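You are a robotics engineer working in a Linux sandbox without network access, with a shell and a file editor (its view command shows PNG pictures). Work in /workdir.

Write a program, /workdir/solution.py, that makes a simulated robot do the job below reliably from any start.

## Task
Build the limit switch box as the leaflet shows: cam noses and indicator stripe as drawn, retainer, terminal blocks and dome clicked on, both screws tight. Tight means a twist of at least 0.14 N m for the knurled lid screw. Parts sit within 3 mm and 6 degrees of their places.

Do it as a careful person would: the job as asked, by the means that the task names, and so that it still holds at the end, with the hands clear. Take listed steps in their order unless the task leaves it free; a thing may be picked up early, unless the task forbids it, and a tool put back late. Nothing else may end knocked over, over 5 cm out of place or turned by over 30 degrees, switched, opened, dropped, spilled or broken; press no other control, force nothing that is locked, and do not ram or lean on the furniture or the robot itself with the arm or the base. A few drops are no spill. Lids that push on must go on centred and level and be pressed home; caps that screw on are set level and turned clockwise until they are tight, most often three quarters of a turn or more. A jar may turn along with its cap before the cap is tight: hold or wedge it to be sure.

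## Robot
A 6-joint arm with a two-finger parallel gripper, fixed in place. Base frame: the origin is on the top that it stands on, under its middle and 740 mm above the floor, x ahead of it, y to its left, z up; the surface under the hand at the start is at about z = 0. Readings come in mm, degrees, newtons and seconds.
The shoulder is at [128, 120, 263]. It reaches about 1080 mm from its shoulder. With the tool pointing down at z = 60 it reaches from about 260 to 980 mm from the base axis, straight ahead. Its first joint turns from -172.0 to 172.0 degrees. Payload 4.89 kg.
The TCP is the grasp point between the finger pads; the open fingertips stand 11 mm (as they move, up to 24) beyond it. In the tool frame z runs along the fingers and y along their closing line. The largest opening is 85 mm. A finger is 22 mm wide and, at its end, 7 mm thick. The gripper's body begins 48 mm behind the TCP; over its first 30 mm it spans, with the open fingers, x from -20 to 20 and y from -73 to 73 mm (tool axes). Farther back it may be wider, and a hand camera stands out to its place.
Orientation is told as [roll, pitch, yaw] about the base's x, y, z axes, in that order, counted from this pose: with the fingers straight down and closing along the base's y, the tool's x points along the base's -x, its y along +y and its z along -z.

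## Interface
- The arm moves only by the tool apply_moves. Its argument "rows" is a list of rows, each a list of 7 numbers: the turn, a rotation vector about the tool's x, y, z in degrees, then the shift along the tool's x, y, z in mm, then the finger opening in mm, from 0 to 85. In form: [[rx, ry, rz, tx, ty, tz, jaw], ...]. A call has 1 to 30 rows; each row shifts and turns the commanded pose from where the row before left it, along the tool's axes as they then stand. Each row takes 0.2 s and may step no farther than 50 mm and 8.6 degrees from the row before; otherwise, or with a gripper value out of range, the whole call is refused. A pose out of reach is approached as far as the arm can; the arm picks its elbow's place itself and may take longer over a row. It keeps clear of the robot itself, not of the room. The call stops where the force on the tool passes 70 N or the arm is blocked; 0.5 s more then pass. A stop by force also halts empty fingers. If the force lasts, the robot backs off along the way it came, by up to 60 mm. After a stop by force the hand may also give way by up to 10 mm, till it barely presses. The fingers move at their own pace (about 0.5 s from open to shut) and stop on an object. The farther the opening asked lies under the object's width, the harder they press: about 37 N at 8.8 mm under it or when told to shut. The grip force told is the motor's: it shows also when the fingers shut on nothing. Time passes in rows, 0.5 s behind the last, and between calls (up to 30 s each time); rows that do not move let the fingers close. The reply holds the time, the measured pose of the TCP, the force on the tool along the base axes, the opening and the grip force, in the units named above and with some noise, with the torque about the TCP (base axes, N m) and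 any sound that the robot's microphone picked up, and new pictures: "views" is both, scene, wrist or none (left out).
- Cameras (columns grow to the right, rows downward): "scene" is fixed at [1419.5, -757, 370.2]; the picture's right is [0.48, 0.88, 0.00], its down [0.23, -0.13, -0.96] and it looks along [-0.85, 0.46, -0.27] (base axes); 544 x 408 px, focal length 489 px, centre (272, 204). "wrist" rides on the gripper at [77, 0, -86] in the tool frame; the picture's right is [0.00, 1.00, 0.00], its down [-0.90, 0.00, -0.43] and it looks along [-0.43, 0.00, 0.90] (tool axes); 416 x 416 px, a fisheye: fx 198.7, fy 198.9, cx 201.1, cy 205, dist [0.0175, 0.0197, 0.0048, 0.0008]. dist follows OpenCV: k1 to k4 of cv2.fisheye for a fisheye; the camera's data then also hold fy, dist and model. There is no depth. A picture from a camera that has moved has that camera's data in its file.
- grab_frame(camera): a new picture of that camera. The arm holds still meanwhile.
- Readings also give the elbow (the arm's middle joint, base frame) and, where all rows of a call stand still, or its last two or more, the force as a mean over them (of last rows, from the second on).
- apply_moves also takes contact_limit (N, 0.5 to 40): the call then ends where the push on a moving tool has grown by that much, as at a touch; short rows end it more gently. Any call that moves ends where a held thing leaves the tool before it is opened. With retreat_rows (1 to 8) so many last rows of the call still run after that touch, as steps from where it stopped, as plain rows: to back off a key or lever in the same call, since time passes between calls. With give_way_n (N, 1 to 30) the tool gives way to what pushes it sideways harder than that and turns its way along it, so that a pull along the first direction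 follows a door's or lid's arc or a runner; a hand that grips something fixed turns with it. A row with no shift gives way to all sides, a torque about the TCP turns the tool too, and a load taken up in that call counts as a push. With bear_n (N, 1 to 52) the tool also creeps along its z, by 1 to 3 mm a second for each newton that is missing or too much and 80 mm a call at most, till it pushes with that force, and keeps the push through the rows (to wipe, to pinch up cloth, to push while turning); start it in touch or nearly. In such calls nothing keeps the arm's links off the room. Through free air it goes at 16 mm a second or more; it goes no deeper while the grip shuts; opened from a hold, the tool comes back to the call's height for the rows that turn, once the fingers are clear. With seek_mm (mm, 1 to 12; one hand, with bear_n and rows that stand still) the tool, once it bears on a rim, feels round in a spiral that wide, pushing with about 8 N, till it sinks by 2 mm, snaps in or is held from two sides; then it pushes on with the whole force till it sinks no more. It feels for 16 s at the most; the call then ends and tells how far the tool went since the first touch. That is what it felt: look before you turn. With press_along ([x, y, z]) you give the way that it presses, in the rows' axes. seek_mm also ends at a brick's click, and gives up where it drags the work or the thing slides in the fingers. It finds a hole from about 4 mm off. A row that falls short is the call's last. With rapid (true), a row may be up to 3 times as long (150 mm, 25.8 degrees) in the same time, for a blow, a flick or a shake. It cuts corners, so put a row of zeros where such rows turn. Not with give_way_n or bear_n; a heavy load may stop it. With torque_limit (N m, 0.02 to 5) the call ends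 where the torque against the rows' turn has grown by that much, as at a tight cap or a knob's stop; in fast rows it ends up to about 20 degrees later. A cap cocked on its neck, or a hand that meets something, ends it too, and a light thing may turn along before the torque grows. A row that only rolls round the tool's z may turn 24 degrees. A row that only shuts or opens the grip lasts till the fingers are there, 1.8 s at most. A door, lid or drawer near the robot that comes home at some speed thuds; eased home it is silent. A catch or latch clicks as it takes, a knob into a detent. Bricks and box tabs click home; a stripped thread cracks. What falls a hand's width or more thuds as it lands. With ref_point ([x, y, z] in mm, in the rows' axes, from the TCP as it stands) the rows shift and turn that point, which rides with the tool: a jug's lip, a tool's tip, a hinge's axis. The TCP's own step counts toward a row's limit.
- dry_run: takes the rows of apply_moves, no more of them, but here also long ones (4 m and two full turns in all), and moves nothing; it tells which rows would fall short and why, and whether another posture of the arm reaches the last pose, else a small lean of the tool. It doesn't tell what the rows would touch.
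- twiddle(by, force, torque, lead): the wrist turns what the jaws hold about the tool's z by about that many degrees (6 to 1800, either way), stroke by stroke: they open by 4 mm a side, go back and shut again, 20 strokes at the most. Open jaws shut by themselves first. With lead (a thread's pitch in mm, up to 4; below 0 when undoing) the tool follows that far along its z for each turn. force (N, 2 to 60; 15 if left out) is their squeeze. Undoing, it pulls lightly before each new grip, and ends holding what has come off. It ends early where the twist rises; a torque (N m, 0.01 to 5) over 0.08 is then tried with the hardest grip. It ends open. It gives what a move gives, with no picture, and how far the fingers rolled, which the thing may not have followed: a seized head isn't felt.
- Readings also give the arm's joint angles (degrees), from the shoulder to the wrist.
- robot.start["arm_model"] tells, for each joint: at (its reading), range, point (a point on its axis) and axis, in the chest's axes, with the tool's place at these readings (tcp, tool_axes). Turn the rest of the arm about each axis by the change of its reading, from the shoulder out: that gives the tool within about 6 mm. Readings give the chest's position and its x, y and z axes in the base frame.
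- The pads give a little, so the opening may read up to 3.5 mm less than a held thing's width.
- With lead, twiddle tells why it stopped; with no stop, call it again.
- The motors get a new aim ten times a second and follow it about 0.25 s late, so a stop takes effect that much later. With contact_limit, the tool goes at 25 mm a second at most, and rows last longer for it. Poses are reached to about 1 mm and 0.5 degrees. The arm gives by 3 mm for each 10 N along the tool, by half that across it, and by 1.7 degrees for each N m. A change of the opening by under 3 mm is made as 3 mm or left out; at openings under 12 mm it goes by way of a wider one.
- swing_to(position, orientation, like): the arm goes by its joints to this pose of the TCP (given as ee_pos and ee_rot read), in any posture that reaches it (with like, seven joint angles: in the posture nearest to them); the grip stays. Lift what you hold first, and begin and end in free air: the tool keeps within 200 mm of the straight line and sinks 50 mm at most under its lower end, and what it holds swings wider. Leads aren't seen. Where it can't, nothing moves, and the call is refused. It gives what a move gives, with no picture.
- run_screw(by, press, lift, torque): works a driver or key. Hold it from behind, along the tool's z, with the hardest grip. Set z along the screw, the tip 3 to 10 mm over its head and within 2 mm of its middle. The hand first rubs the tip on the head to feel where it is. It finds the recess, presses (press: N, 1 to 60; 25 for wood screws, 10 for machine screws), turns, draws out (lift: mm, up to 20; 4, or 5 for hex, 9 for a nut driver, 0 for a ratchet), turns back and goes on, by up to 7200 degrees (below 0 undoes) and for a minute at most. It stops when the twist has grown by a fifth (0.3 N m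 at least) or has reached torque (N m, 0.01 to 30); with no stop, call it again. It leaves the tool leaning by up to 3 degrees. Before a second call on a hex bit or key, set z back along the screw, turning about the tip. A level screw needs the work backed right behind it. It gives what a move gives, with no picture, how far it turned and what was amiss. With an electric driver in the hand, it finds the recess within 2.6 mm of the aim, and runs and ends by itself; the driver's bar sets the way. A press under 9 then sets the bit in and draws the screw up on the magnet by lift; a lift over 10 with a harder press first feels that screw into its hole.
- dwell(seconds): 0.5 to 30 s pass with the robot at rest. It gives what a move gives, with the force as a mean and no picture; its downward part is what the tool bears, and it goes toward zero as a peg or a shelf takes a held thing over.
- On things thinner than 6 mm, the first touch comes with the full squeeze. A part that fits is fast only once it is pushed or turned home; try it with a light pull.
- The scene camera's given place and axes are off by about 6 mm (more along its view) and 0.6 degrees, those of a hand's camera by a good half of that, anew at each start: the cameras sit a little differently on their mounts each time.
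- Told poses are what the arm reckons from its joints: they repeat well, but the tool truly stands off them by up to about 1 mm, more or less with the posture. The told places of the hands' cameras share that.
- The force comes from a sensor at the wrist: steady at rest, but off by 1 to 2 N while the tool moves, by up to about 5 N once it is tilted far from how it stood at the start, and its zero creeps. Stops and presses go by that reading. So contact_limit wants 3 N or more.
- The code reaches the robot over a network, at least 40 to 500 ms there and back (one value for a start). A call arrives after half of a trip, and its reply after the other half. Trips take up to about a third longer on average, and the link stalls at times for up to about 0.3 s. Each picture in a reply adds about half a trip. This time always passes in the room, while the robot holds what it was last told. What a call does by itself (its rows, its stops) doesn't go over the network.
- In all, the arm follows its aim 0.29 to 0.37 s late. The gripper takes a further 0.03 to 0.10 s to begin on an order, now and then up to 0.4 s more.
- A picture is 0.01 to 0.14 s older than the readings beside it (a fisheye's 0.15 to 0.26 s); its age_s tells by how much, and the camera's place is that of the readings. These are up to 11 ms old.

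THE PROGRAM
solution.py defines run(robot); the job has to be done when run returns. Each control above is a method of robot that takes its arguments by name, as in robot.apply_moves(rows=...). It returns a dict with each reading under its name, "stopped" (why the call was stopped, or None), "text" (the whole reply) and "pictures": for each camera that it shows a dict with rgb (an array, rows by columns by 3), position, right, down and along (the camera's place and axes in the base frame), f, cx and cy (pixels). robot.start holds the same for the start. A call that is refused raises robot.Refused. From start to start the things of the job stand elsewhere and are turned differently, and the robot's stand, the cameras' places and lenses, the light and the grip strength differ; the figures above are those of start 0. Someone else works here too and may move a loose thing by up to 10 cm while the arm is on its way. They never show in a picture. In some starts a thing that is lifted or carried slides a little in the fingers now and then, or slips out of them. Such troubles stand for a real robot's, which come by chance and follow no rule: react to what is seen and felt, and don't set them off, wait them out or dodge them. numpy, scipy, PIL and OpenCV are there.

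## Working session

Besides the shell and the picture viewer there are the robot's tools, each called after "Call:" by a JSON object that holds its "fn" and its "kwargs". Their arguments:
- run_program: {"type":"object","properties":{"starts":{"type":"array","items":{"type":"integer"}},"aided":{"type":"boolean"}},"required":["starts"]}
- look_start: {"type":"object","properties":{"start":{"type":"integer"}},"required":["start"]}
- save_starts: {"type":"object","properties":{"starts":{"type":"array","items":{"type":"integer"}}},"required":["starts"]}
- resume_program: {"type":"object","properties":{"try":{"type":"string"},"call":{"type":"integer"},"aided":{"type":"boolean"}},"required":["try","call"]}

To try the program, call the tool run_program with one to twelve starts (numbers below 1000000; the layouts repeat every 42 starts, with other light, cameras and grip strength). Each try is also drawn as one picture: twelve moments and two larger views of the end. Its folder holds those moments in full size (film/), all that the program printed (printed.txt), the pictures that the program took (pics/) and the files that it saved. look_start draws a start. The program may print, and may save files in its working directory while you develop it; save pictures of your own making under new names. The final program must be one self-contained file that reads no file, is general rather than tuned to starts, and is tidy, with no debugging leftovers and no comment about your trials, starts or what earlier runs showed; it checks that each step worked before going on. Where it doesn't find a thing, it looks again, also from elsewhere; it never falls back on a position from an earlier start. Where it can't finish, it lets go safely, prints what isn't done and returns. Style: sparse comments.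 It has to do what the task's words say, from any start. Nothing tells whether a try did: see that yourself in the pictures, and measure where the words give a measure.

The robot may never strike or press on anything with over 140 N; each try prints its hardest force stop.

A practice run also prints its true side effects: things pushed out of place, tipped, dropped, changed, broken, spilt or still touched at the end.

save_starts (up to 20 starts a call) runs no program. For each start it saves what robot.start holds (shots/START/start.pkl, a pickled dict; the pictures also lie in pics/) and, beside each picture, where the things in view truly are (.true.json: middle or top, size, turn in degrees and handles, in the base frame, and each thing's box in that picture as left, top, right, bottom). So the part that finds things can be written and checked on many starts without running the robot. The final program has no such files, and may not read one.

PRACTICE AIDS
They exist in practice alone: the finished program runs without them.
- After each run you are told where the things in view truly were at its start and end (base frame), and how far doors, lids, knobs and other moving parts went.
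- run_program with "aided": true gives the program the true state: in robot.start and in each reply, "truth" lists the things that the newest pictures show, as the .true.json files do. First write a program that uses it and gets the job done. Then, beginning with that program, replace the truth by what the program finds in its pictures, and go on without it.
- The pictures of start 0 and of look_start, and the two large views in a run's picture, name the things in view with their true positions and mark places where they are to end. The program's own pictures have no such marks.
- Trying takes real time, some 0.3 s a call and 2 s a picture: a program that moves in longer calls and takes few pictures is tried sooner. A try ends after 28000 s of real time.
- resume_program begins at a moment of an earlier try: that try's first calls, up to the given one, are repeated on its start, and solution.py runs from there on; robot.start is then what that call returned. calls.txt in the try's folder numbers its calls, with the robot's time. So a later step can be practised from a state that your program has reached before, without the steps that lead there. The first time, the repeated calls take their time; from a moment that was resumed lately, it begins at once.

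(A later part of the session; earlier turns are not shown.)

```bash
cd /workdir; cat src/40_find.py src/45_bench.py
```

```text
# ---------------------------------------------------------------- finding the large things

def tones(rgb):
    """Lightness, and how much greener and bluer than red a colour is, on a log scale."""
    red, green, blue = np.moveaxis(np.log(rgb + 14), -1, 0)
    return np.stack([(red + green + blue) / 3, green - red, blue - red], -1)


def table_tint(views):
    """The table's colour under this light: it is the bluest large thing in view."""
    seen = np.vstack([tones(cv2.blur(view.rgb, (5, 5)))[view.clear & (view.rgb.max(2) < 253)] for view in views])
    seen = seen[(seen[:, 0] > 4.3) & (seen[:, 2] > seen[:, 1] + 0.03)]
    return np.median(seen[seen[:, 2] > 0.7 * np.percentile(seen[:, 2], 85)], axis=0) * [0, 1, 1]


def open_view(view, things=()):
    """The pixels in which neither the robot nor any of these things hides the table."""
    hidden = view.silhouette(ROBOT_BODY, np.eye(4), 2).astype(np.uint8)
    for link, radius in zip(posture(view.tool[None])[3][0, :17], LINK_RADII):
        hidden |= view.ball(link, radius + 15)
    for shape, pose in things:
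        hidden |= view.silhouette(shape, pose, 2)
    return view.clear & (hidden == 0)


def blueness(colours, tint):
    """1 where the tones are the table's, 0 where they are not."""
    _, green, blue = np.moveaxis(colours - tint, -1, 0)
    return np.clip(np.minimum((blue + 0.6 * tint[2]) / 0.06, (0.2 - np.abs(green)) / 0.05), 0, 1)


def paleness(view, tint):
    """1 where the picture is white or grey, -1 where it shows the table, and a little under 0 for other colours."""
    colours = tones(view.smooth)
    light, green, blue = np.moveaxis(colours - tint, -1, 0)
    pale = np.min([(-0.2 - blue) / 0.06, (0.4 * blue - green) / 0.04, (blue + 0.75) / 0.1, light / 0.2 - 20], axis=0)
    return np.clip(pale, -0.2 - 0.8 * blueness(colours, tint), 1).astype(np.float32)


def leaflet_scores(guesses, views, maps, margin):
    """For rows of x, y and yaw: how pale the pictures are within the leaflet's outline and not around it."""
    across, up = np.linspace(-210 + margin, 210 - margin, 5), np.linspace(margin, 305 - margin, 4)
    within = np.vstack([carry(BOARD, [(x, y, 0) for x in across for y in up]), [(x, 190 - margin, 0) for x in across]])
    rim = [(x, 305 + margin, 0) for x in across] + [(s * (210 + margin), y, 0) for s in (1, -1) for y in up]
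    around = np.vstack([carry(BOARD, rim), [(x, y, 0) for x in across for y in (-margin, 190 + margin)]])
    points = np.vstack([within, around])
    sign = np.repeat([1, -1], [len(within), len(around)])
    poses = np.tile(np.eye(4), (len(guesses), 1, 1))
    poses[:, :3, :3] = Rotation.from_rotvec(guesses[:, 2:] * EZ, degrees=True).as_matrix()
    poses[:, :2, 3] = guesses[:, :2]
    world = points @ poses[:, :3, :3].transpose(0, 2, 1) + poses[:, None, :3, 3]
    total = 0
    for view, pale in zip(views, maps):
        values = sample(pale, view.project(world)) * sign
        # The foot hides the surroundings of the board, and the board those of the foot.
        eye = ((view.eye - poses[:, :3, 3])[:, None] @ poses[:, :3, :3])
        hidden = np.zeros(values.shape, bool)
        for plane, depth in ((BOARD, 305), (np.eye(4), 190)):
            start, end = carry(inv(plane), eye), carry(inv(plane), points)
            hit = start + (end - start) * (start[..., 2:] / (start[..., 2:] - end[:, 2:] + 1e-6))
            hidden |= (np.abs(hit[..., 0]) < 210) & (np.abs(hit[..., 1] - depth / 2) < depth / 2)
        total += (values * ((sign > 0) | ~hidden)).sum(1)
    return total


def best_apart(guesses, scores, count, spacing):
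    """The best rows of x, y and yaw that differ from each other by the spacing."""
    chosen, left = [], guesses[np.argsort(-scores)]
    while len(left) and len(chosen) < count:
        chosen.append(left[0])
        left = left[(np.abs(np.c_[left[:, :2] - left[0, :2], wrap(left[:, 2] - left[0, 2])]) > spacing).any(1)]
    return np.array(chosen)


def find_leaflet(views, tint):
    """The leaflet's pose, and a score that is over 0.5 where it is plain to see."""
    pale = [paleness(view, tint) * open_view(view) for view in views]
    guesses = np.array(list(itertools.product(range(100, 1000, 45), range(-900, 800, 45), range(0, 360, 15))), float)
    step = np.array([45, 45, 15])
    for blur, margin, count in ((6, 45, 24), (4, 25, 10), (2, 12, 5), (1, 6, 3)):
        maps = [cv2.GaussianBlur(image, (0, 0), blur) for image in pale]
        chosen = best_apart(guesses, leaflet_scores(guesses, views, maps, margin), count, step * 1.5)
        step = step / 2.5
        guesses = (chosen[:, None] + np.array(list(itertools.product(range(-3, 4), repeat=3))) * step).reshape(-1, 3)
    fits = []
    for (x, y, yaw), fill in zip(chosen, leaflet_scores(chosen, views, maps, margin) / len(views)):
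        pose = refine(LEAFLET, flat(x, y, 0, yaw), views, np.array([10, 10, 0.1, 0, 0, 3]), reaches=(5, 4, 3, 2, 2))
        fits.append((pose, match_score(LEAFLET, pose, views) * np.clip(fill / 15, 0, 1)))
    return max(fits, key=lambda fit: fit[1])


# ---------------------------------------------------------------- the table seen from above

GROUND_CELL = 2.5
GROUND = np.dstack(np.meshgrid(np.arange(-100, 1200, GROUND_CELL), np.arange(-1100, 900, GROUND_CELL), 6.0))


def sight(eye, points):
    """How well a camera shows these places on the table: 1 when straight down from 400 mm."""
    distance = np.linalg.norm(eye - points, axis=-1)
    steep = (eye[2] - points[..., 2]) / distance
    return np.minimum((steep * 400 / distance) ** 2, 1.5) * (steep > 0.5)


def from_above(views, images, things):
    """The mean of the views' images at each place of the table, and how well that place was seen."""
    total, seen = 0, np.zeros(GROUND.shape[:2])
    for view, image in zip(views, images):
        pixels = view.project(GROUND)
        weight = sight(view.eye, GROUND) * (sample(open_view(view, things).astype(np.float32), pixels) > 0.99)
        total = total + sample(image.astype(np.float32), pixels).reshape(*weight.shape, -1) * weight[..., None]
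        seen += weight
    return total / (seen[..., None] + 0.01), seen


def patches(mask):
    count, labels = cv2.connectedComponents(mask.astype(np.uint8))
    return [labels == label for label in range(1, count)]


def pale_patches(views, tint, things):
    """The poses of large, pale, oblong patches, with x along their length."""
    pale = from_above(views, [paleness(view, tint) for view in views], things)[0][..., 0]
    found = []
    for patch in patches(cv2.morphologyEx((pale > 0.4).astype(np.uint8), cv2.MORPH_OPEN, np.ones((7, 7)))):
        middle, size, angle = cv2.minAreaRect(GROUND[patch][:, :2].astype(np.float32))
        rim = pale[(widened(patch.astype(np.uint8), 12) > 0) & ~patch]
        if 100 < max(size) < 230 and 22 < min(size) < 150 and (rim < -0.5).mean() > 0.15:
            found.append(flat(*middle, 0, angle + 90 * (size[1] > size[0])))
    return found


def contrast(view, tint, things):
    """Per pixel: the tones less those of the surroundings, how far they stand out, and whether that is the table."""
    size = int(8000 / view.eye[2]) * 2 + 1
    shown = open_view(view, things)[..., None].astype(np.float32)
    spread = cv2.blur(np.dstack([view.rgb * shown, shown]), (2 * size,) * 2)
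    filled = np.where(shown > 0, view.rgb, spread[..., :3] / (spread[..., 3:] + 1e-4))
    ground = tones(cv2.medianBlur(filled.astype(np.uint8), size).astype(np.float32))
    difference = tones(view.smooth) - ground
    # Shadows darken the table without changing its hue.
    weighted = difference * [2.5, 6, 6]
    weighted[..., 0] *= np.where(weighted[..., 0] < 0, 0.4, 1)
    return np.dstack([difference, np.minimum(np.linalg.norm(weighted, axis=2), 1), blueness(ground, tint)])


def small_spots(views, tint, things):
    """The outline and colour of each small thing on the table, and how well each place was seen."""
    image, seen = from_above(views, [contrast(view, tint, things) for view in views], things)
    found = []
    for patch in patches(cv2.morphologyEx((image[..., 3] > 0.62).astype(np.uint8), cv2.MORPH_OPEN, np.ones((3, 3)))):
        if 18 < patch.sum() < 1200 and image[patch, 4].mean() > 0.5:
            outline, difference = hull(GROUND[patch][:, :2]), image[patch, :3]
            size = np.linalg.norm(difference, axis=1)
            colour = difference[size > np.percentile(size, 60)].mean(0)
            if np.ptp(outline, axis=0).max() < 170 and (np.linalg.norm(colour[1:]) > 0.18 or colour[0] < -0.5):
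                found.append((outline, colour))
    return found, seen


def colour_of(shape, pose, views):
    """The tones of a thing in close pictures, less those of the table around it."""
    differences = []
    for view in views:
        mask = view.silhouette(shape, pose).astype(np.uint8)
        within = (cv2.erode(mask, np.ones((3, 3))) > 0) & view.clear
        around = (widened(mask, 28) > widened(mask, 14)) & view.clear
        if within.any() and around.any():
            colours = tones(view.smooth)
            ground = colours[around]
            ground = np.median(ground[ground[:, 2] >= np.median(ground[:, 2])], axis=0)
            differences.append(np.median(colours[within], axis=0) - ground)
    return np.mean(differences, axis=0) if differences else np.zeros(3)


FREE = np.array([2, 2, 3, 5, 5, 5])


def best_lie(kind, place, radius, views, screens):
    """How a part of this kind would lie near this place to look like the pictures, and how well it would."""
    fits = []
    for rank, turn in enumerate(kind.rests):
        poses = [frame(place) @ pose for pose in kind.resting(turn)]
        pose, score = locate(kind.shape, poses, views, radius, screens, keep=4)
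        fits.append((pose, score - 0.03 * (rank > 0)))
    pose, score = max(fits, key=lambda fit: fit[1])
    # It may lie askew on something else.
    askew = refine(kind.shape, pose, views, FREE, screens, reaches=(5, 4, 3, 2, 1.5))
    askew_score = match_score(kind.shape, askew, views, screens) - (0.02 if kind is SCREW else 0.12)
    return (askew, askew_score) if askew_score > score else (pose, score)


# ---------------------------------------------------------------- the bench

class Stuck(Exception):
    """The job can't go on."""


class OutOfReach(Stuck):
    """The arm finds no free way to a part."""


@dataclasses.dataclass(eq=False)
class Thing:
    """Something on the table; its kind is None until it has been seen from close by."""
    shape: Shape
    pose: np.ndarray
    kind: Kind = None
    colour: np.ndarray = None
    fixed: bool = False
    score: float = 0.0
    views: tuple = ()

    @property
    def middle(self):
        return carry(self.pose, self.shape.middle)

    def beside(self, other):
        return np.linalg.norm((self.middle - other.middle)[:2])


def places_within(pose, length, width, step=25):
    """Places on the table, within the arm's reach, that fill a rectangle about the pose."""
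    x, y = np.meshgrid(np.arange(-length / 2, length / 2 + 1, step), np.arange(-width / 2, width / 2 + 1, step))
    places = carry(pose, np.c_[x.ravel(), y.ravel(), np.full(x.size, 6.0)])
    return places[(np.linalg.norm((places - SHOULDER)[:, :2], axis=1) < 1090) & (places[:, 0] > -50)]


class Bench:
    """What is known of the things on the table, and the ways to look at them."""

    def __init__(self, arm):
        self.arm = arm
        self.things, self.blanks, self.unsettled = [], [], []
        self.leaflet = self.box = self.stand = self.tint = self.latest = self.places = None

    def solids(self, *without):
        return [(thing.shape, thing.pose) for thing in self.things if thing not in without]

    def large_solids(self, *without):
        large = [thing for thing in self.things if (thing.fixed or thing.kind in (LID, SHAFT)) and thing not in without]
        return [(LEAFLET, self.leaflet), *((thing.shape, thing.pose) for thing in large)]

    def screens(self, thing):
        """The known things that may hide this one."""
        near = [other for other in self.things if other.kind and not other.fixed and other.beside(thing) < 70]
        return self.large_solids(thing, *near) + [(other.shape, other.pose) for other in near if other is not thing]

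    def room(self, *without):
        plate = [(FIXTURE_PLATE, self.box.pose)] if self.box else []
        return Room(self.solids(*without) + plate, self.leaflet, bearing_of(self.box.middle) if self.box else 0.0)

    def look(self):
        self.latest = self.arm.look()
        return self.latest

    def view_from(self, tool, room):
        """A picture from this pose with open fingers, or None where no way leads there."""
        path = room.route(self.arm.aim, tool, hand_points(85))
        if path is None:
            return None
        self.arm.jaw = 85.0
        return self.look() if self.arm.reach(*path) else None

    def shows(self, tool, places, solids):
        eye = (tool @ CAMERA)[:3, 3]
        shown = self.latest.would_show(tool, places)
        for shape, pose in [(ROBOT_BODY, np.eye(4)), *solids]:
            shown &= ~shape.hides(carry(inv(pose), places), carry(inv(pose), eye))
        return shown

    def look_around(self):
        """Finds the leaflet without swinging the base, since the upper arm might strike it."""
        first = posture(self.arm.aim[None])[1][0]
        views = []
        for reach, height, turns in ((520, 490, (0, 120, -120)), (360, 600, (-60, 60, 160))):
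            position = around_base(first + np.degrees(np.arcsin(WRIST_SIDE / reach)), reach, height)
            self.arm.move(raised(self.arm.aim, max(0, 400 - self.arm.aim[2, 3])))
            for turn in turns:
                self.arm.reach(*sweep(self.arm.aim, pointing_down(position, first + turn))[3::3])
                views.append(self.look())
            self.tint = table_tint(views)
            self.leaflet, score = find_leaflet(views, self.tint)
            if score > 0.55:
                break
        if score < 0.3:
            raise Stuck("the leaflet was not found")
        return views

    def locate_leaflet(self):
        """Looks afresh at where the leaflet stands."""
        room, views = self.room(), []
        for x, turn in ((-40, 0), (120, 90), (60, 180), (60, -90)):
            if len(views) < 2:
                tool = pointing_down(carry(self.leaflet, (x, 80, 350)), yaw_of(self.leaflet) + turn)
                views += filter(None, [self.view_from(tool, room)])
        if views:
            pose = refine(LEAFLET, self.leaflet, views, ON_TABLE, reaches=(6, 5, 3, 2, 2))
            fit = pose, match_score(LEAFLET, pose, views)
            note('leaflet', len(views), round(fit[1], 2), (inv(self.leaflet) @ pose)[:3, 3], round(yaw_of(inv(self.leaflet) @ pose), 1))  #dev
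            if fit[1] < 0.5:
                fit = max(fit, find_leaflet(views, self.tint), key=lambda fit: fit[1])
            self.leaflet = fit[0]

    def survey(self, places, earlier=(), height=315):
        """Takes pictures until these places have been seen well from two sides."""
        room, solids = self.room(), self.large_solids()

        def worth(tool):
            return self.shows(tool, places, solids) * np.minimum(1.4 * sight((tool @ CAMERA)[:3, 3], places), 0.5)

        stands = places.mean(0) + shift_grid(420, 84)
        stands = [spot for spot in stands if np.linalg.norm(places - spot, axis=1).min() < 150]
        tools = np.array([pointing_down((*spot[:2], height), bearing_of(spot) + turn)
                          for spot in stands for turn in (-110, -20, 70)])
        tools = tools[room.arm_fits(tools) & (room.clearance(tools, hand_points(85), room.roomy) > 15)]
        gains = np.array([worth(tool) for tool in tools]).reshape(len(tools), len(places))
        need = np.maximum(1 - sum(worth(view.tool) for view in earlier), np.zeros(len(places)))
        views = list(earlier)
        while len(tools) and len(views) < len(earlier) + 12:
            gain = np.minimum(gains, need).sum(1)
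            if gain.max() < 3:
                break
            best = (gain / (1500 + np.linalg.norm(tools[:, :3, 3] - self.arm.aim[:3, 3], axis=1))).argmax()
            view = self.view_from(tools[best], room)
            if view:
                views.append(view)
                need = np.maximum(need - gains[best], 0)
            gains[np.linalg.norm(tools[:, :3, 3] - tools[best, :3, 3], axis=1) < 1] = 0
        return views

    def find_large(self, views, shapes):
        """The best place for each of these shapes among the large pale patches, where it fits well."""
        found = {}
        for patch in pale_patches(views, self.tint, self.large_solids()):
            near = sorted(views, key=lambda view: -sight(view.eye, patch[:3, 3])
                          * self.shows(view.tool, patch[None, :3, 3], self.large_solids())[0])[:3]
            fits = {shape: locate(shape, [patch @ flat(yaw=yaw) @ frame(-shape.middle * [1, 1, 0])
                                          for yaw in (0, -5, 5, 180, 175, 185)], near, 22, [(LEAFLET, self.leaflet)])
                    for shape in (HOUSING, LOADED_STAND, LID.shape)}
            shape = max(fits, key=lambda shape: fits[shape][1])
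            if shape in shapes and fits[shape][1] > found.get(shape, (None, 0.33))[1]:
                found[shape] = fits[shape]
        return {shape: pose for shape, (pose, _) in found.items()}

    def find_fixtures(self, views):
        """Finds the housing and the stand with the shaft in it; returns all pictures taken so far."""
        for length, width, height in ((600, 350, 315), (1100, 700, 380), (1400, 1000, 330)):
            views = self.survey(places_within(self.leaflet @ flat(y=-width / 2), length, width), views, height)
            self.leaflet = refine(LEAFLET, self.leaflet, views, ON_TABLE, reaches=(5, 3, 2))
            found = self.find_large(views, (HOUSING, LOADED_STAND))
            if len(found) == 2:
                self.box, self.stand = Thing(HOUSING, found[HOUSING]), Thing(STAND, found[LOADED_STAND])
                self.box.fixed = self.stand.fixed = True
                shaft = Thing(SHAFT.shape, self.stand.pose @ SHAFT_IN_STAND, SHAFT, score=0.5)
                self.things += [self.box, self.stand, shaft]
                return views
        raise Stuck("the housing or the shaft's stand was not found")

    def calibrate(self):
        """Looks at the housing from all round, for its exact place and the camera's seat."""
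        room, views = self.room(), []
        middle = self.box.pose[:3, 3]
        for yaw, lean in ((-135, 0), (-45, 0), (45, 0), (135, 0), (70, -22), (-20, 25), (-110, -22)):
            tools = np.array([pointing_down(middle + EZ * height, bearing_of(middle) - 15 + yaw, lean) @ frame((-35, 0, 0))
                              for height in (100, 120, 145, 175)])
            tools = tools[room.arm_fits(tools) & (room.clearance(tools, hand_points(85), room.roomy) > 12)]
            views += filter(None, [self.view_from(tool, room) for tool in tools[:1]])
        if len(views) < 4:
            raise Stuck("the housing can't be seen from enough sides")
        pose = calibrate(HOUSING, self.box.pose, views)
        if match_score(HOUSING, pose, views) < 0.45:
            raise Stuck("the housing doesn't look as it should")
        self.box.pose = flat(*pose[:3, 3], yaw_of(pose))

    def drift(self, screens):
        """How the box has seemingly moved in the latest picture, through the arm's errors in this posture."""
        target = next((thing for thing in self.things if thing.fixed and thing.kind is LID), self.box)
        screens = screens + self.large_solids(target)
        pose = refine(target.shape, target.pose, [self.latest], np.array([0.7, 0.7, 0.5, 0, 0, 0.2]), screens, (2, 1.5))
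        score = match_score(target.shape, pose, [self.latest], screens)
        note('drift', round(score, 2), pose[:3, 3] - target.pose[:3, 3], round(yaw_of(pose @ inv(target.pose)), 2))  #dev
        return pose @ inv(target.pose) if score > 0.45 and apart(pose, target.pose)[0] < 2 else np.eye(4)

    def mark_places(self):
        """Places amid the things, which are sure to be on the table."""
        outline = hull([thing.middle[:2] for thing in self.things]).astype(np.float32)
        places = places_within(self.box.pose, 1100, 700, 15) * [1, 1, 0]
        self.places = places[[cv2.pointPolygonTest(outline, place[:2].tolist(), False) > 0 for place in places]]

    def take_stock(self, views, around=None):
        """Brings the list of loose things up to date where the pictures show the table well, or just around a thing."""
        if not any(thing.kind is LID for thing in self.things):
            self.things += [Thing(shape, pose, LID, score=0.5) for shape, pose in self.find_large(views, [LID.shape]).items()]
        masked = self.large_solids(around) + ([(around.shape, around.pose)] if around else [])
        spots, seen = small_spots(views, self.tint, masked)
        new = []
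        for outline, colour in spots:
            middle = (outline.min(0) + outline.max(0)) / 2
            new.append(Thing(Shape().prism(outline - middle, 0, 24, 0), flat(*middle), colour=colour))
        old = [thing for thing in self.things if not thing.fixed and thing.kind not in (LID, SHAFT) and thing is not around]
        if around:
            new, old = ([thing for thing in group if thing.beside(around) < reach] for group, reach in ((new, 80), (old, 95)))
        for thing in old:
            same = [spot for spot in new if spot.beside(thing) < 12]
            cell = (thing.middle[:2] - GROUND[0, 0, :2]) / GROUND_CELL
            if same and (thing.kind or around):
                new.remove(same[0])
            elif same or sample(seen.astype(np.float32), cell[None])[0] > 0.3 and not around:
                self.things.remove(thing)
        self.things += new

    def look_closely(self, thing, count=2):
        """Pictures of a thing from close by and from different sides."""
        room, solids, target = self.room(), self.large_solids(thing), thing.middle
        corners = carry(thing.pose, thing.shape.points)
        corners = np.vstack([target, corners[corners[:, :2].argmin(0)], corners[corners[:, :2].argmax(0)]])
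        corners[:, 2] = target[2] + 3
        options = list(itertools.product(range(0, 360, 20), (-30, -15, 0, 15, 30, 45), (67, 100, 150, 220)))
        tools = np.array([pointing_down(target, yaw, lean) @ frame((-55, 0, -back)) for yaw, lean, back in options])
        costs = np.array([0.7 * abs(lean + 12) + 0.5 * back for _, lean, back in options])
        free = room.arm_fits(tools) & (room.clearance(tools, hand_points(85), room.roomy, room.UNSEEN_HEIGHT) > 8)
        tools, costs, views = tools[free], costs[free], []
        costs += 150 * np.array([1 - self.shows(tool, corners, solids).mean() for tool in tools])
        sights = unit((tools @ CAMERA)[:, :3, 3] - target)
        for _ in range(count + 6):
            if len(views) == count or not np.isfinite(costs).any():
                break
            best = (costs + 0.05 * np.abs(posture(tools)[2] - posture(self.arm.aim[None])[2])).argmin()
            view = self.view_from(tools[best], room)
            spread = np.degrees(np.arccos(np.minimum(sights @ sights[best], 1)))
            costs += np.where(spread < 5, np.inf, 2.5 * np.maximum(40 - spread, 0))
            views += [view] if view else []
        return views

    def examine(self, thing, wanted):
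        """Works out what a thing is and how it lies; returns the pictures, or nothing where no part fits them."""
        views = self.look_closely(thing)
        if not views:
            raise OutOfReach(f"the {wanted.name} can't be reached")
        screens, place = self.large_solids(thing), np.r_[thing.middle[:2], self.box.pose[2, 3]]
        if thing.kind:
            fits = {thing.kind: locate(thing.shape, [thing.pose], views, 10, screens, NEAR_TABLE)} if thing.score else {}
            kinds, radius = [] if fits and fits[thing.kind][1] > 0.42 else [thing.kind], 22
        else:
            fits, radius = {}, np.ptp(thing.shape.points[:, :2], axis=0).max() * 0.4 + 4
            kinds = [kind for kind in SMALL_KINDS if kind is wanted or kind.mismatch(thing.colour) < 2.5]
        for kind in kinds:
            fit = best_lie(kind, place, radius, views, screens)
            fits[kind] = max(fit, fits.get(kind, fit), key=lambda fit: fit[1])
        ratings = {kind: score - 0.04 * max(0, kind.mismatch(colour_of(kind.shape, pose, views)) - 3)
                   for kind, (pose, score) in fits.items()}
        kind = max(ratings, key=ratings.get)
        note('examine', thing.middle, {k.name[:8]: (round(fits[k][1], 2), round(r, 2)) for k, r in ratings.items()})  #dev
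        if ratings[kind] < 0.33:
            return None
        thing.kind, thing.shape, thing.views, (thing.pose, thing.score) = kind, kind.shape, views, fits[kind]
        self.take_stock(views, around=thing)
        return views

    def search(self, place, size=300):
        self.take_stock(self.survey(places_within(frame(place * [1, 1, 0]), size, size), height=280))

    def find(self, kind):
        """A loose part of this kind, freshly seen from close by."""
        def doubt(thing):
            misses = sum(np.linalg.norm((thing.middle - place)[:2]) < 15 for place in self.blanks)
            if thing.kind:
                return 3 * misses
            length = max(cv2.minAreaRect(thing.shape.points[:, :2].astype(np.float32))[1])
            hidden = carry(inv(self.leaflet), thing.middle)[1] > 90
            oversize = abs(length - 6 - np.ptp(kind.shape.points, axis=0).max())
            return 0.1 + kind.mismatch(thing.colour) + oversize / 15 + 3 * (misses + hidden)

        while self.unsettled:
            self.search(self.unsettled.pop())
        searches = [(1080, 680, 315), (1400, 1000, 360), (1100, 750, 240)]
        for _ in range(14):
            thing = min((t for t in self.things if not t.fixed and t.kind in (None, kind)), key=doubt, default=None)
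            if searches and (thing is None or doubt(thing) > 13 - 3 * len(searches)):
                length, width, height = searches.pop(0)
                self.take_stock(self.survey(places_within(self.box.pose, length, width), height=height))
            elif thing is None:
                break
            elif not self.examine(thing, kind):
                self.blanks.append(thing.middle)
                self.things.remove(thing)
                self.search(thing.middle)
            elif thing.kind is kind:
                return thing
        raise OutOfReach(f"the {kind.name} was not found")
```

```bash
cd /workdir; cat src/50_grasp.py src/55_leaflet.py src/60_handling.py
```

```text
# ---------------------------------------------------------------- grasps

LEANS = (-44.0, 58.0)


@dataclasses.dataclass(eq=False)
class Grasp:
    """A pose of the hand on a part, and the pose that the part takes as the pads square it up."""
    tool: np.ndarray
    part: np.ndarray
    width: float
    cost: float = 0.0
    lean: float = 0.0
    end_lean: float = 0.0
    opening: float = 0.0

    @property
    def held(self):
        return inv(self.tool) @ self.part

    @property
    def end_tilt(self):
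        return tilt_of(pointing_down(EZ, 0, self.end_lean) @ self.held)

    def dearer(self, cost):
        self.cost += cost
        return self


def between_pads(kind, pose, tool, tip=0.0):
    """From where to where, along the closing line, the part lies between pads that end at this depth."""
    skin = carry(inv(tool) @ pose, kind.shape.skin)
    across = skin[(np.abs(skin[:, 0]) < PAD_HALF_WIDTH + 0.5) & (skin[:, 2] < tip + 0.3), 1]
    return np.array([across.min(), across.max()]) if len(across) else np.zeros(2)


def upright_grasp(kind, pose, yaw, height):
    """Fingers straight down, their tips at this height of the part."""
    tool = pointing_down(carry(pose, EZ * height), yaw)
    width = np.ptp(between_pads(kind, pose, tool))
    return Grasp(raised(tool, finger_tip(width)), pose, width)


def leaning_grasp(kind, pose, yaw, lean, end_lean, core, aside=0.0, higher=0.0):
    """Covers most of the core, with the pads off the table both at this lean and at the one it ends with."""
    axes = pointing_down(pose[:3, 3], yaw, lean)
    local = inv(axes) @ pose
    corners, core = carry(local, kind.shape.points), carry(local, core)
    places = core[:, 0].mean() + (np.array([aside]) if aside else np.arange(-10.0, 11.0))
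    tips = np.full(len(places), core[:, 2].max() + 5)
    for angle in np.radians([lean, end_lean]):
        up = np.array([np.sin(angle), 0, -np.cos(angle)])
        floor = (corners @ up).min() + higher + (kind.lowest if local[:3, 2] @ up > 0.99 else 1.5)
        tips = np.minimum(tips, (places * up[0] - PAD_HALF_WIDTH * abs(up[0]) - floor) / np.cos(angle))
    inside = np.minimum(PAD_HALF_WIDTH - np.abs(core[:, 0] - places[:, None]), tips[:, None] - core[:, 2])
    cover = np.clip(inside / 3 + 0.2, 0, 1).mean(1) - 0.003 * np.abs(places - core[:, 0].mean())
    best = cover.argmax()
    tool = axes @ frame((places[best], 0, tips[best]))
    sides = between_pads(kind, pose, tool)
    width = np.ptp(sides)
    cost = 60 * (1 - cover[best]) if cover[best] > 0.2 and 0 < width < 76 else np.inf
    cost += (lean ** 2 + end_lean ** 2) / 120 + 0.1 * max(0, -lean) + 2 * abs(aside) + 3 * higher
    return Grasp(tool @ frame((0, sides.mean(), -finger_tip(width))), pose, width, cost, lean, end_lean)


def square_yaws(kind, pose):
    """The yaws of the hand at which the pads meet the part squarely."""
    if kind.pinched:
        lines = [pose[:3, "xyz".index(axis)] for axis in kind.pinched]
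    elif abs(pose[2, 2]) > 0.9:
        return np.arange(0, 360, 15)
    else:
        lines = [np.cross(pose[:3, 2], EZ)] + [pose[:3, 2]] * (kind not in (SCREW, SHAFT))
    return [np.degrees(np.arctan2(-x, y)) + flip for x, y, z in lines if abs(z) < 0.5 for flip in (0, 180)]


def squared_up(kind, pose):
    """Yaws of the hand, each with its slant to the part and the pose into which the pads turn the part."""
    slants = (0,) if abs(pose[2, 2]) > 0.9 and not kind.pinched else (0, 12, -12, 25, -25, 38, -38)
    for square, slant in itertools.product(square_yaws(kind, pose), slants):
        yield square + slant, abs(slant), nudged(pose, np.r_[0, 0, 0, 0, 0, slant], carry(pose, kind.core.mean(0)))


def turning_grasps(kind, pose):
    """Grasps by which a lying part can be turned upright, or an upturned one at least on its side."""
    for yaw, slant, squared in squared_up(kind, pose):
        x, y, z = pointing_down(EZ, yaw)[:3, :3].T @ squared[:3, 2]
        needed = np.degrees(np.arctan2(x, -z))
        if abs(y) < 0.25 and abs(needed) > 15 and slant < 20:
            for lean, turn in itertools.product(range(-40, 57, 8), (needed, needed - 360 * np.sign(needed))):
                end_lean = np.clip(lean + turn, *LEANS)
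                if abs(end_lean - lean) >= min(abs(turn) - 10, 88):
                    yield leaning_grasp(kind, squared, yaw, lean, end_lean, kind.core).dearer(0.9 * slant)


def carrying_grasps(kind, pose, cramped):
    """Grasps by which the part can be carried as it lies; for a cramped spot also ones at its edge."""
    shifts = list(itertools.product((0, 5, -5, 9, -9), (0, 3, 6))) if cramped else [(0, 0)]
    leans = (0, -16, 16, 32) if cramped else range(-40, 57, 8)
    for (yaw, slant, squared), lean, shift in itertools.product(squared_up(kind, pose), leans, shifts):
        yield leaning_grasp(kind, squared, yaw, lean, lean, kind.core, *shift).dearer(0.9 * slant)
    if cramped and kind is SCREW:
        for square, lean, shift in itertools.product(square_yaws(kind, pose), leans, shifts):
            yield leaning_grasp(kind, pose, square + 90, lean, lean, np.array([EZ, 66 * EZ]), *shift)
            yield leaning_grasp(kind, pose, square, lean, lean, kind.core - 33 * EZ, *shift)


def fits_in(room, kind, pose, grasp):
    """Opens the grasp as wide as the neighbours let it and adds the cost of a tight spot; False if it has no room."""
    tools = np.array([grasp.tool, raised(grasp.tool, 20), raised(grasp.tool, 40)])
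    if not room.arm_fits(tools).all():
        return False
    span = 2 * np.abs(between_pads(kind, pose, grasp.tool, finger_tip(grasp.width))).max()
    for extra, cost in ((14, 0), (9, 10), (5, 25)):
        grasp.opening = min(85, round(span + extra))
        points = np.vstack([hand_points(grasp.opening), hand_points(round(grasp.width))])
        body = points[points[:, 2] < -30]
        if room.clearance(tools[:1], points, room.tight) > 0.3 and room.clearance(tools[:1], body, room.tight) > 6:
            grasp.cost += cost + 15 * (room.clearance(tools[:1], points, room.roomy)[0] < 0)
            return room.route(room.hub, tools[-1], points) is not None
    return False


def cheapest(grasps, possible):
    """The cheapest grasp that passes a check which may add to its cost."""
    best = None
    for grasp in sorted(grasps, key=lambda grasp: grasp.cost):
        if grasp.cost >= (best.cost if best else np.inf):
            break
        if possible(grasp) and (not best or grasp.cost < best.cost):
            best = grasp
    return best


def seat_for(step, box, held, room):
    """The part's seat, turned within its symmetry so that the hand has room there; None if it has none."""
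    seat, period = box @ step.seat, step.kind.period
    turns = wrap(np.array(step.hands) - yaw_of(step.seat @ inv(held) @ DOWN))
    if period:
        turns = (turns - wrap(turns, period))[np.abs(wrap(turns, period)) < 16]
    seats = np.array([seat @ flat(yaw=turn) for turn in turns]).reshape(-1, 4, 4)
    tools = seats @ inv(held)
    if not len(tools):
        return None
    free = room.arm_fits(tools) & room.arm_fits(flat(z=step.entry + 10) @ tools)
    costs = np.abs(posture(tools)[2])
    if tilt_of(tools[0] @ DOWN) > 15:
        points = hand_points(30)
        spare = room.clearance(tools, points[points[:, 2] < -15], room.tight)
        free &= spare > 5
        costs -= 10 * np.minimum(spare, 25)
    return seats[np.where(free, costs, np.inf).argmin()] if free.any() else None


def fitting_grasp(step, pose, box, room):
    """A grasp by which the part can be taken from where it lies and fitted without putting it down."""
    kind = step.kind
    if tilt_of(pose) < 10:
        yaws = square_yaws(kind, pose)
        grasps = [upright_grasp(kind, pose, yaw, step.tips) for yaw in yaws]
        for grasp, last in zip(grasps, posture(np.array([grasp.tool for grasp in grasps]))[2]):
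            grasp.cost = 0.05 * abs(last)
    else:
        grasps = [grasp for grasp in (turning_grasps(kind, pose) if kind in (SCREW, SHAFT) else ())
                  if grasp.end_lean < 0 and grasp.end_tilt < 2]

    def possible(grasp):
        return seat_for(step, box, grasp.held, room) is not None and fits_in(room, kind, pose, grasp)

    return cheapest(grasps, possible)


def staging_grasp(kind, pose, room):
    """A grasp by which the part can be put where, or turned so that, it is easier to take."""
    for cramped in (False, True):
        grasps = list(carrying_grasps(kind, pose, cramped))
        if kind not in (SCREW, SHAFT) and not cramped:
            grasps += turning_grasps(kind, pose)
        grasps = [grasp.dearer(grasp.end_tilt + 150 * (grasp.end_tilt > 15)) for grasp in grasps]
        best = cheapest(grasps, lambda grasp: fits_in(room, kind, pose, grasp))
        if best:
            return best
    return None


def dragging(kind, pose, room):
    """From where to where the closed fingertips can draw a part away from its neighbours; None if they can't."""
    corners = carry(pose, kind.shape.points)
    top = corners[corners[:, 2] > corners[:, 2].max() - 1].mean(0)
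    distances = np.minimum(room.distances(corners[:, 2].min() + 6), 25)
    shifts = shift_grid(36, 9)
    gains = [room.height(distances, corners + shift * np.array([0.3, 0.6, 1])[:, None, None]).mean() for shift in shifts]
    points = hand_points(0)
    for shift in shifts[np.argsort(gains)[::-1][:6]]:
        for lean, yaw in itertools.product((0, -15, 15, 30), range(0, 360, 20)):
            tip = top + EZ * PAD_HALF_WIDTH * abs(np.sin(np.radians(lean)))
            start = pointing_down(tip, yaw, lean) @ frame((0, 0, -finger_tip(0)))
            tools = np.array([start, frame(shift / 2) @ start, frame(shift) @ start, raised(start, 40)])
            if (room.arm_fits(tools).all() and room.clearance(tools, points, room.tight).min() > 1
                    and room.route(room.hub, tools[-1], points)):
                return start, shift
    return None


def free_spots(kind, hand, held, lean, opening, room, places):
    """Poses of the hand that set the part down at one of these places, those farthest from all else first."""
    gaps = [room.height(room.distances(level), places) for level in (1, 32)]
    size = np.linalg.norm(kind.shape.points[:, :2] - kind.shape.middle[:2], axis=1).max()
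    radius = np.linalg.norm((places - SHOULDER)[:, :2], axis=1)
    costs = (2 * np.maximum(0, 65 + size - gaps[0]) + np.maximum(0, 130 + size - gaps[1])
             + np.maximum(0, np.abs(radius - 600) - 130) + 0.1 * np.linalg.norm(places - hand[:3, 3], axis=1))
    costs[gaps[0] < size + 22] = np.inf
    points = hand_points(opening)
    for place in places[np.argsort(costs)[:min(60, np.isfinite(costs).sum())]]:
        tools = []
        for yaw in range(0, 360, 20):
            tool = pointing_down((0, 0, 0), yaw, lean)
            corners = carry(tool @ held, kind.shape.points)
            tools.append(placed(tool, place - np.r_[corners.mean(0)[:2], corners[:, 2].min()]))
        tools = np.array(tools)
        spare = room.clearance(tools, points[points[:, 2] < -30], room.roomy)
        free = room.arm_fits(tools) & room.arm_fits(flat(z=40) @ tools) & (spare > 8)
        turns = np.abs(posture(tools)[2] - posture(hand[None])[2])
        yield from tools[free][np.argsort((turns - 10 * np.minimum(spare, 25))[free])]


# ---------------------------------------------------------------- making way for the arm

LEAFLET_GRIP = BOARD @ frame((0, BOARD_SIZE[1] - 3, -2.5), (90, 0, 0))


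def slid(home, along, back, yaw):
    """The leaflet's pose after sliding along the table's edge, back toward it, and about its near rear corner."""
    return home @ flat(along - 210, back + 190, 0, yaw) @ flat(210, -190)


def foot_gaps(leaflet, things):
    """How far each thing is from the ground that the leaflet covers."""
    local = [carry(inv(leaflet) @ thing.pose, thing.shape.points) for thing in things]
    return np.array([np.maximum(np.abs(points[:, 0]) - 210, -points[:, 1]).min() for points in local])


def upper_arm_places(target):
    """Where the upper arm would be for the many ways in which the hand can come to a target."""
    options = itertools.product(range(0, 360, 30), (-30, -15, 0, 15, 30, 45))
    in_reach, _, _, links = posture(np.array([pointing_down(target, yaw, lean) for yaw, lean in options]))
    return links[in_reach, :17]


def leaflet_way(home, offset, box, things):
    """Offsets that take the leaflet to where the arm can get at all things; none if it is best left where it is."""
    things = [thing for thing in things if carry(inv(home), thing.middle)[1] < 110]
    targets = [thing.middle * [1, 1, 0] + 30 * EZ for thing in things] + [around_base(-80, 500, 300)]
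    arms = [links for links in map(upper_arm_places, targets) if len(links)]
    gaps = foot_gaps(slid(home, *offset), things)

    def hindrance(offset):
        shares = [(board_gap(slid(home, *offset), links) > LINK_RADII[:17] + 18).all(1).mean() for links in arms]
        return np.maximum(0.6 - np.array(shares), 0).sum()

    def cost(way):
        along, back, yaw = way[-1]
        leaflet = slid(home, *way[-1])
        crowding = np.maximum(np.minimum(gaps, 50) - foot_gaps(leaflet, things), 0).sum()
        corner = np.linalg.norm((carry(leaflet @ BOARD, (-210, 305, 0)) - SHOULDER)[:2])
        return 400 * hindrance(way[-1]) + crowding + 0.5 * back + 2.5 * yaw + 0.3 * abs(corner - 340)

    def free(way):
        # The table ends close behind the leaflet, along the box's length.
        if np.diff([carry(inv(box) @ pose, (0, 90, 0))[1] for pose in (home, slid(home, *way[-1]))]) > 58:
            return False
        corners = [offset, *way]
        passed = np.vstack([np.linspace(a, b, 8) for a, b in zip(corners, corners[1:])])
        return all((foot_gaps(slid(home, *at), things) > np.minimum(gaps, 14) - 4).all() for at in passed)

    now = hindrance(offset)
    if now < 0.25:
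        return []
    ways = [[(offset[0] + 20, back, yaw), (offset[0] + along, back, yaw)]
            for along in range(20, 280, 20) for back in (0, 20, 40) for yaw in (0, 5, 10, 15, 20)]
    return next((way for way in sorted(ways, key=cost) if hindrance(way[-1]) < now - 0.2 and free(way)), [])


# ---------------------------------------------------------------- taking and putting down

class Mishap(Exception):
    """A step went wrong in a way that a fresh attempt may mend."""


class Handler:
    """Takes things, watches them in the fingers and sets them down."""

    def __init__(self, arm, bench):
        self.arm, self.bench = arm, bench
        self.load = self.held = self.doubted = None
        self.width = self.lean = 0.0
        self.leaflet_home, self.leaflet_offset = None, (0, 0, 0)

    def travel(self, goal, room):
        points = hand_points(round(self.width if self.load else self.arm.jaw))
        if self.load:
            points = np.vstack([points, carry(self.held, self.load.shape.skin[::7])])
        path = room.route(self.arm.aim, goal, points)
        if path is None:
            raise OutOfReach("the arm finds no free way")
        arrived = self.arm.reach(*path)
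        self.check_grip()
        if not arrived:
            raise Mishap("the arm was stopped on its way")

    def lift(self, height):
        self.arm.reach(raised(self.arm.aim, height), speed=120)
        self.check_grip()

    def touch_down(self, goal, speed=20, limit=5):
        """Moves gently toward the goal; tells how far over it the hand has stopped."""
        self.arm.move(goal, speed=speed, contact_limit=limit)
        self.check_grip()
        return self.arm.pose[2, 3] - goal[2, 3]

    def check_grip(self):
        if self.load and self.arm.opening < self.width - 3:
            name, self.load = self.load.kind.name, None
            self.bench.unsettled.append(self.arm.pose[:3, 3])
            raise Mishap(f"the {name} has left the fingers")

    def confirm(self, thing):
        """From over the part: the motion that takes its known pose to where it truly lies."""
        view, screens = self.bench.look(), self.bench.screens(thing)
        seen, score = locate(thing.shape, [thing.pose], [view], 5, screens)
        note('pre', round(score, 2), round(thing.score, 2), seen[:3, 3] - thing.pose[:3, 3])  #dev
        if score > 0.5 * thing.score and apart(seen, thing.pose)[0] < 2.5:
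            seen = refine(thing.shape, thing.pose, [view, *thing.views], NEAR_TABLE, screens)
            turns = thing.kind.period or tilt_of(seen) > 10
            return seen @ inv(thing.pose) if turns else frame(seen[:3, 3] - thing.pose[:3, 3])
        if self.doubted is not None and apart(self.doubted, thing.pose)[0] < 1.5:
            return np.eye(4)
        self.doubted = thing.pose
        sketch(view, [(thing.shape, thing.pose)])  #dev
        raise Mishap(f"the {thing.kind.name} is not where it was")

    def take(self, thing, grasp):
        """Closes the fingers on a part; tells whether it sits squarely between them."""
        arm, bench = self.arm, self.bench
        arm.jaw = float(grasp.opening)
        self.travel(raised(grasp.tool, 40), bench.room())
        shift = self.confirm(thing)
        tool = shift @ grasp.tool
        tool[2, 3] = grasp.tool[2, 3] + np.clip(tool[2, 3] - grasp.tool[2, 3], -0.5, 1)
        arm.reach(raised(tool, 28))
        if not arm.move(tool, speed=25, contact_limit=6, settle=2) and arm.pose[2, 3] > tool[2, 3] + 1.5:
            self.lift(40)
            bench.unsettled.append(thing.middle)
            raise Mishap(f"the fingers met something beside the {thing.kind.name}")
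        arm.grip(grasp.width - thing.kind.squeeze)
        note('closed', round(grasp.width, 1), arm.opening, arm.reply['grasp_force'])  #dev
        if not max(2, grasp.width - 5) < arm.opening < grasp.opening - 2:
            self.let_go(grasp.opening, 40)
            raise Mishap(f"the fingers did not close on the {thing.kind.name}")
        self.load, self.width, self.lean = thing, arm.opening, grasp.lean
        self.held = inv(arm.pose) @ shift @ grasp.part
        self.held[1, 3] = grasp.held[1, 3]
        bench.things.remove(thing)
        return arm.opening < grasp.width + 2

    def best_hold(self, view, axes, spread, turns=(0,), swings=(0,), shifts=(0,), **options):
        """The part's likeliest place in the fingers, sought about the hand's axes, and how much it explains."""
        shape, expected = self.load.shape, view.tool @ self.held
        pivot = carry(expected, self.load.kind.core.mean(0))
        guesses = [nudged(expected, np.r_[0, 0, 0, axes @ (0, swing, turn)], pivot) for turn in turns for swing in swings]
        guesses = scan(shape, guesses, [view], np.outer(shifts, axes[:, 0]), keep=5)
        fits = [refine(shape, pose, [view], np.array(spread), axes=axes, **options) for pose in guesses]
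        lengths = np.array([np.ptp(view.project(carry(pose, shape.points))[:, 1]) for pose in (expected, *fits)])
        ratings = np.array([match_score(shape, pose, [view]) - 0.25 for pose in fits]) * lengths[1:] / lengths[0]
        change = inv(view.tool) @ fits[ratings.argmax()]  #dev
        note('hold', len(shifts), round(ratings.max() + .25, 2), change[:3, 3] - self.held[:3, 3], turn_of(change @ inv(self.held)))  #dev
        sketch(view, [(shape, fits[ratings.argmax()])])  #dev
        return inv(view.tool) @ fits[ratings.argmax()], ratings.max()

    def measure_load(self):
        """Just after closing, the part's height is known, so one picture tells its place in the fingers."""
        view = self.bench.look()
        turns = np.arange(-9, 9.1, 1.5) if self.load.kind is SCREW else (0,)
        self.held, _ = self.best_hold(view, (view.tool @ spin(EY, self.lean))[:3, :3], (0.6, 0.3, 0.1, 0.1, 0.1, 2),
                                      turns, screens=self.bench.screens(self.load))

    def has_slid(self):
        """Whether the part shows plainly better at another place in the fingers."""
        view, kind = self.bench.look(), self.load.kind
        axes, turns = view.tool[:3, :3], np.arange(-8, 8.1, 2) if kind is SCREW else (0,)
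        self.held, rating = self.best_hold(view, axes, (0.15, 0.3, 0.05, 0.1, 0.1, 1), turns, reaches=(2, 1.5))
        swings = range(-24, 25, 3) if kind in (SCREW, LID) else (0,)
        held, better = self.best_hold(view, axes, (1, 0.3, 0.1, 0.1, 1, 2), (0,), swings, np.arange(-10, 10.1, 0.7))
        moved = np.linalg.norm(carry(held, kind.shape.points) - carry(self.held, kind.shape.points), axis=1).max()
        if moved > 1.5 and better > rating + 0.1:
            self.held = held
            return True
        return False

    def let_go(self, opening, height):
        self.load = None
        self.arm.grip(opening)
        self.lift(height)

    def set_down(self, tool):
        """Stands the part on the table with the hand at this pose."""
        thing = self.load
        self.travel(raised(tool, 32), self.bench.room())
        if self.touch_down(raised(tool, -3), 25, 4) > 12:
            self.lift(35)
            self.bench.unsettled.append(tool[:3, 3])
            raise Mishap("something lies where a part was to be put down")
        thing.pose, thing.score, thing.views = self.arm.pose @ self.held, 0.0, ()
        self.bench.things.append(thing)
        self.let_go(self.width + 10, 45)

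    def put_aside(self, lean, suits=lambda pose: True):
        """Sets the part down at a free place, if possible in a pose that suits what comes next."""
        kind, bench = self.load.kind, self.bench
        spots = free_spots(kind, self.arm.aim, self.held, lean, round(self.width) + 10, bench.room(), bench.places)
        tools = list(itertools.islice(spots, 60))
        for tool in itertools.chain((tool for tool in tools if suits(tool @ self.held)), tools):
            with contextlib.suppress(OutOfReach):
                return self.set_down(tool)
        raise Stuck(f"there is no free place for the {kind.name}")

    def bear(self, force, rows, **options):
        """Pushes straight down with this force."""
        self.arm.send(rows, bear_n=force, press_along=(-self.arm.pose[2, :3]).tolist(), **options)
        self.arm.lose_aim()
        self.check_grip()

    def drag_clear(self, thing):
        """Draws a part that can't be gripped where it lies into the open."""
        arm = self.arm
        plan = dragging(thing.kind, thing.pose, self.bench.room(thing))
        if not plan:
            raise OutOfReach(f"the {thing.kind.name} can't be reached")
        start, shift = plan
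        note('drag', shift)  #dev
        arm.jaw = 0.0
        self.travel(raised(start, 40), self.bench.room())
        self.touch_down(raised(start, -3), 25, 4)
        self.bear(5, [STILL] * 2 + arm.rows([frame(shift) @ arm.aim], 15))
        self.lift(40)
        thing.pose, thing.score = frame(0.7 * shift) @ thing.pose, 0.0

    def slide_leaflet(self, way):
        """Takes the leaflet by its upper edge and moves it through these offsets."""
        arm, bench = self.arm, self.bench
        for _ in range(3):
            with contextlib.suppress(Mishap):
                bench.locate_leaflet()
                poses = np.array([bench.leaflet, *(slid(self.leaflet_home, *offset) for offset in way)])
                grip = min(LEAFLET_GRIP, LEAFLET_GRIP @ flat(yaw=180),
                           key=lambda grip: np.abs(posture(poses @ grip)[2]).max())
                start, *tools = poses @ grip
                arm.jaw = 50.0
                self.travel(start @ frame((0, 0, -50)), bench.room())
                held = arm.move(start, speed=25, contact_limit=6)
                if held:
                    arm.grip(0)
                    held = 1 < arm.opening < 12
                if held:
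                    note('leaflet held', arm.opening, arm.force)  #dev
                    arm.move(raised(start, 3), speed=25)
                    held = arm.move(*(raised(tool, 3) for tool in tools), speed=25, contact_limit=15)
                    arm.move(placed(arm.aim, [*arm.aim[:2, 3], start[2, 3]]), speed=25, settle=2)
                    bench.leaflet = flat(*(arm.pose @ inv(grip))[:2, 3], 0, yaw_of(arm.pose @ inv(grip)))
                arm.grip(50)
                arm.reach(arm.aim @ frame((0, 0, -55)), speed=100)
                if held:
                    self.leaflet_offset = way[-1]
                    return bench.locate_leaflet()
        raise Stuck("the leaflet could not be moved")

    def make_way(self):
        """Moves the leaflet aside if the upper arm would strike it; tells whether it did."""
        if not any(self.leaflet_offset):
            self.leaflet_home = self.bench.leaflet
        way = leaflet_way(self.leaflet_home, self.leaflet_offset, self.bench.box.pose, self.bench.things)
        note('way', way)  #dev
        if way:
            self.slide_leaflet(way)
        return bool(way)

    def put_leaflet_back(self):
        along, back, yaw = self.leaflet_offset
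        if along > 20 or back or yaw:
            self.slide_leaflet([(35, back, yaw), (15, 0, 0)])
```

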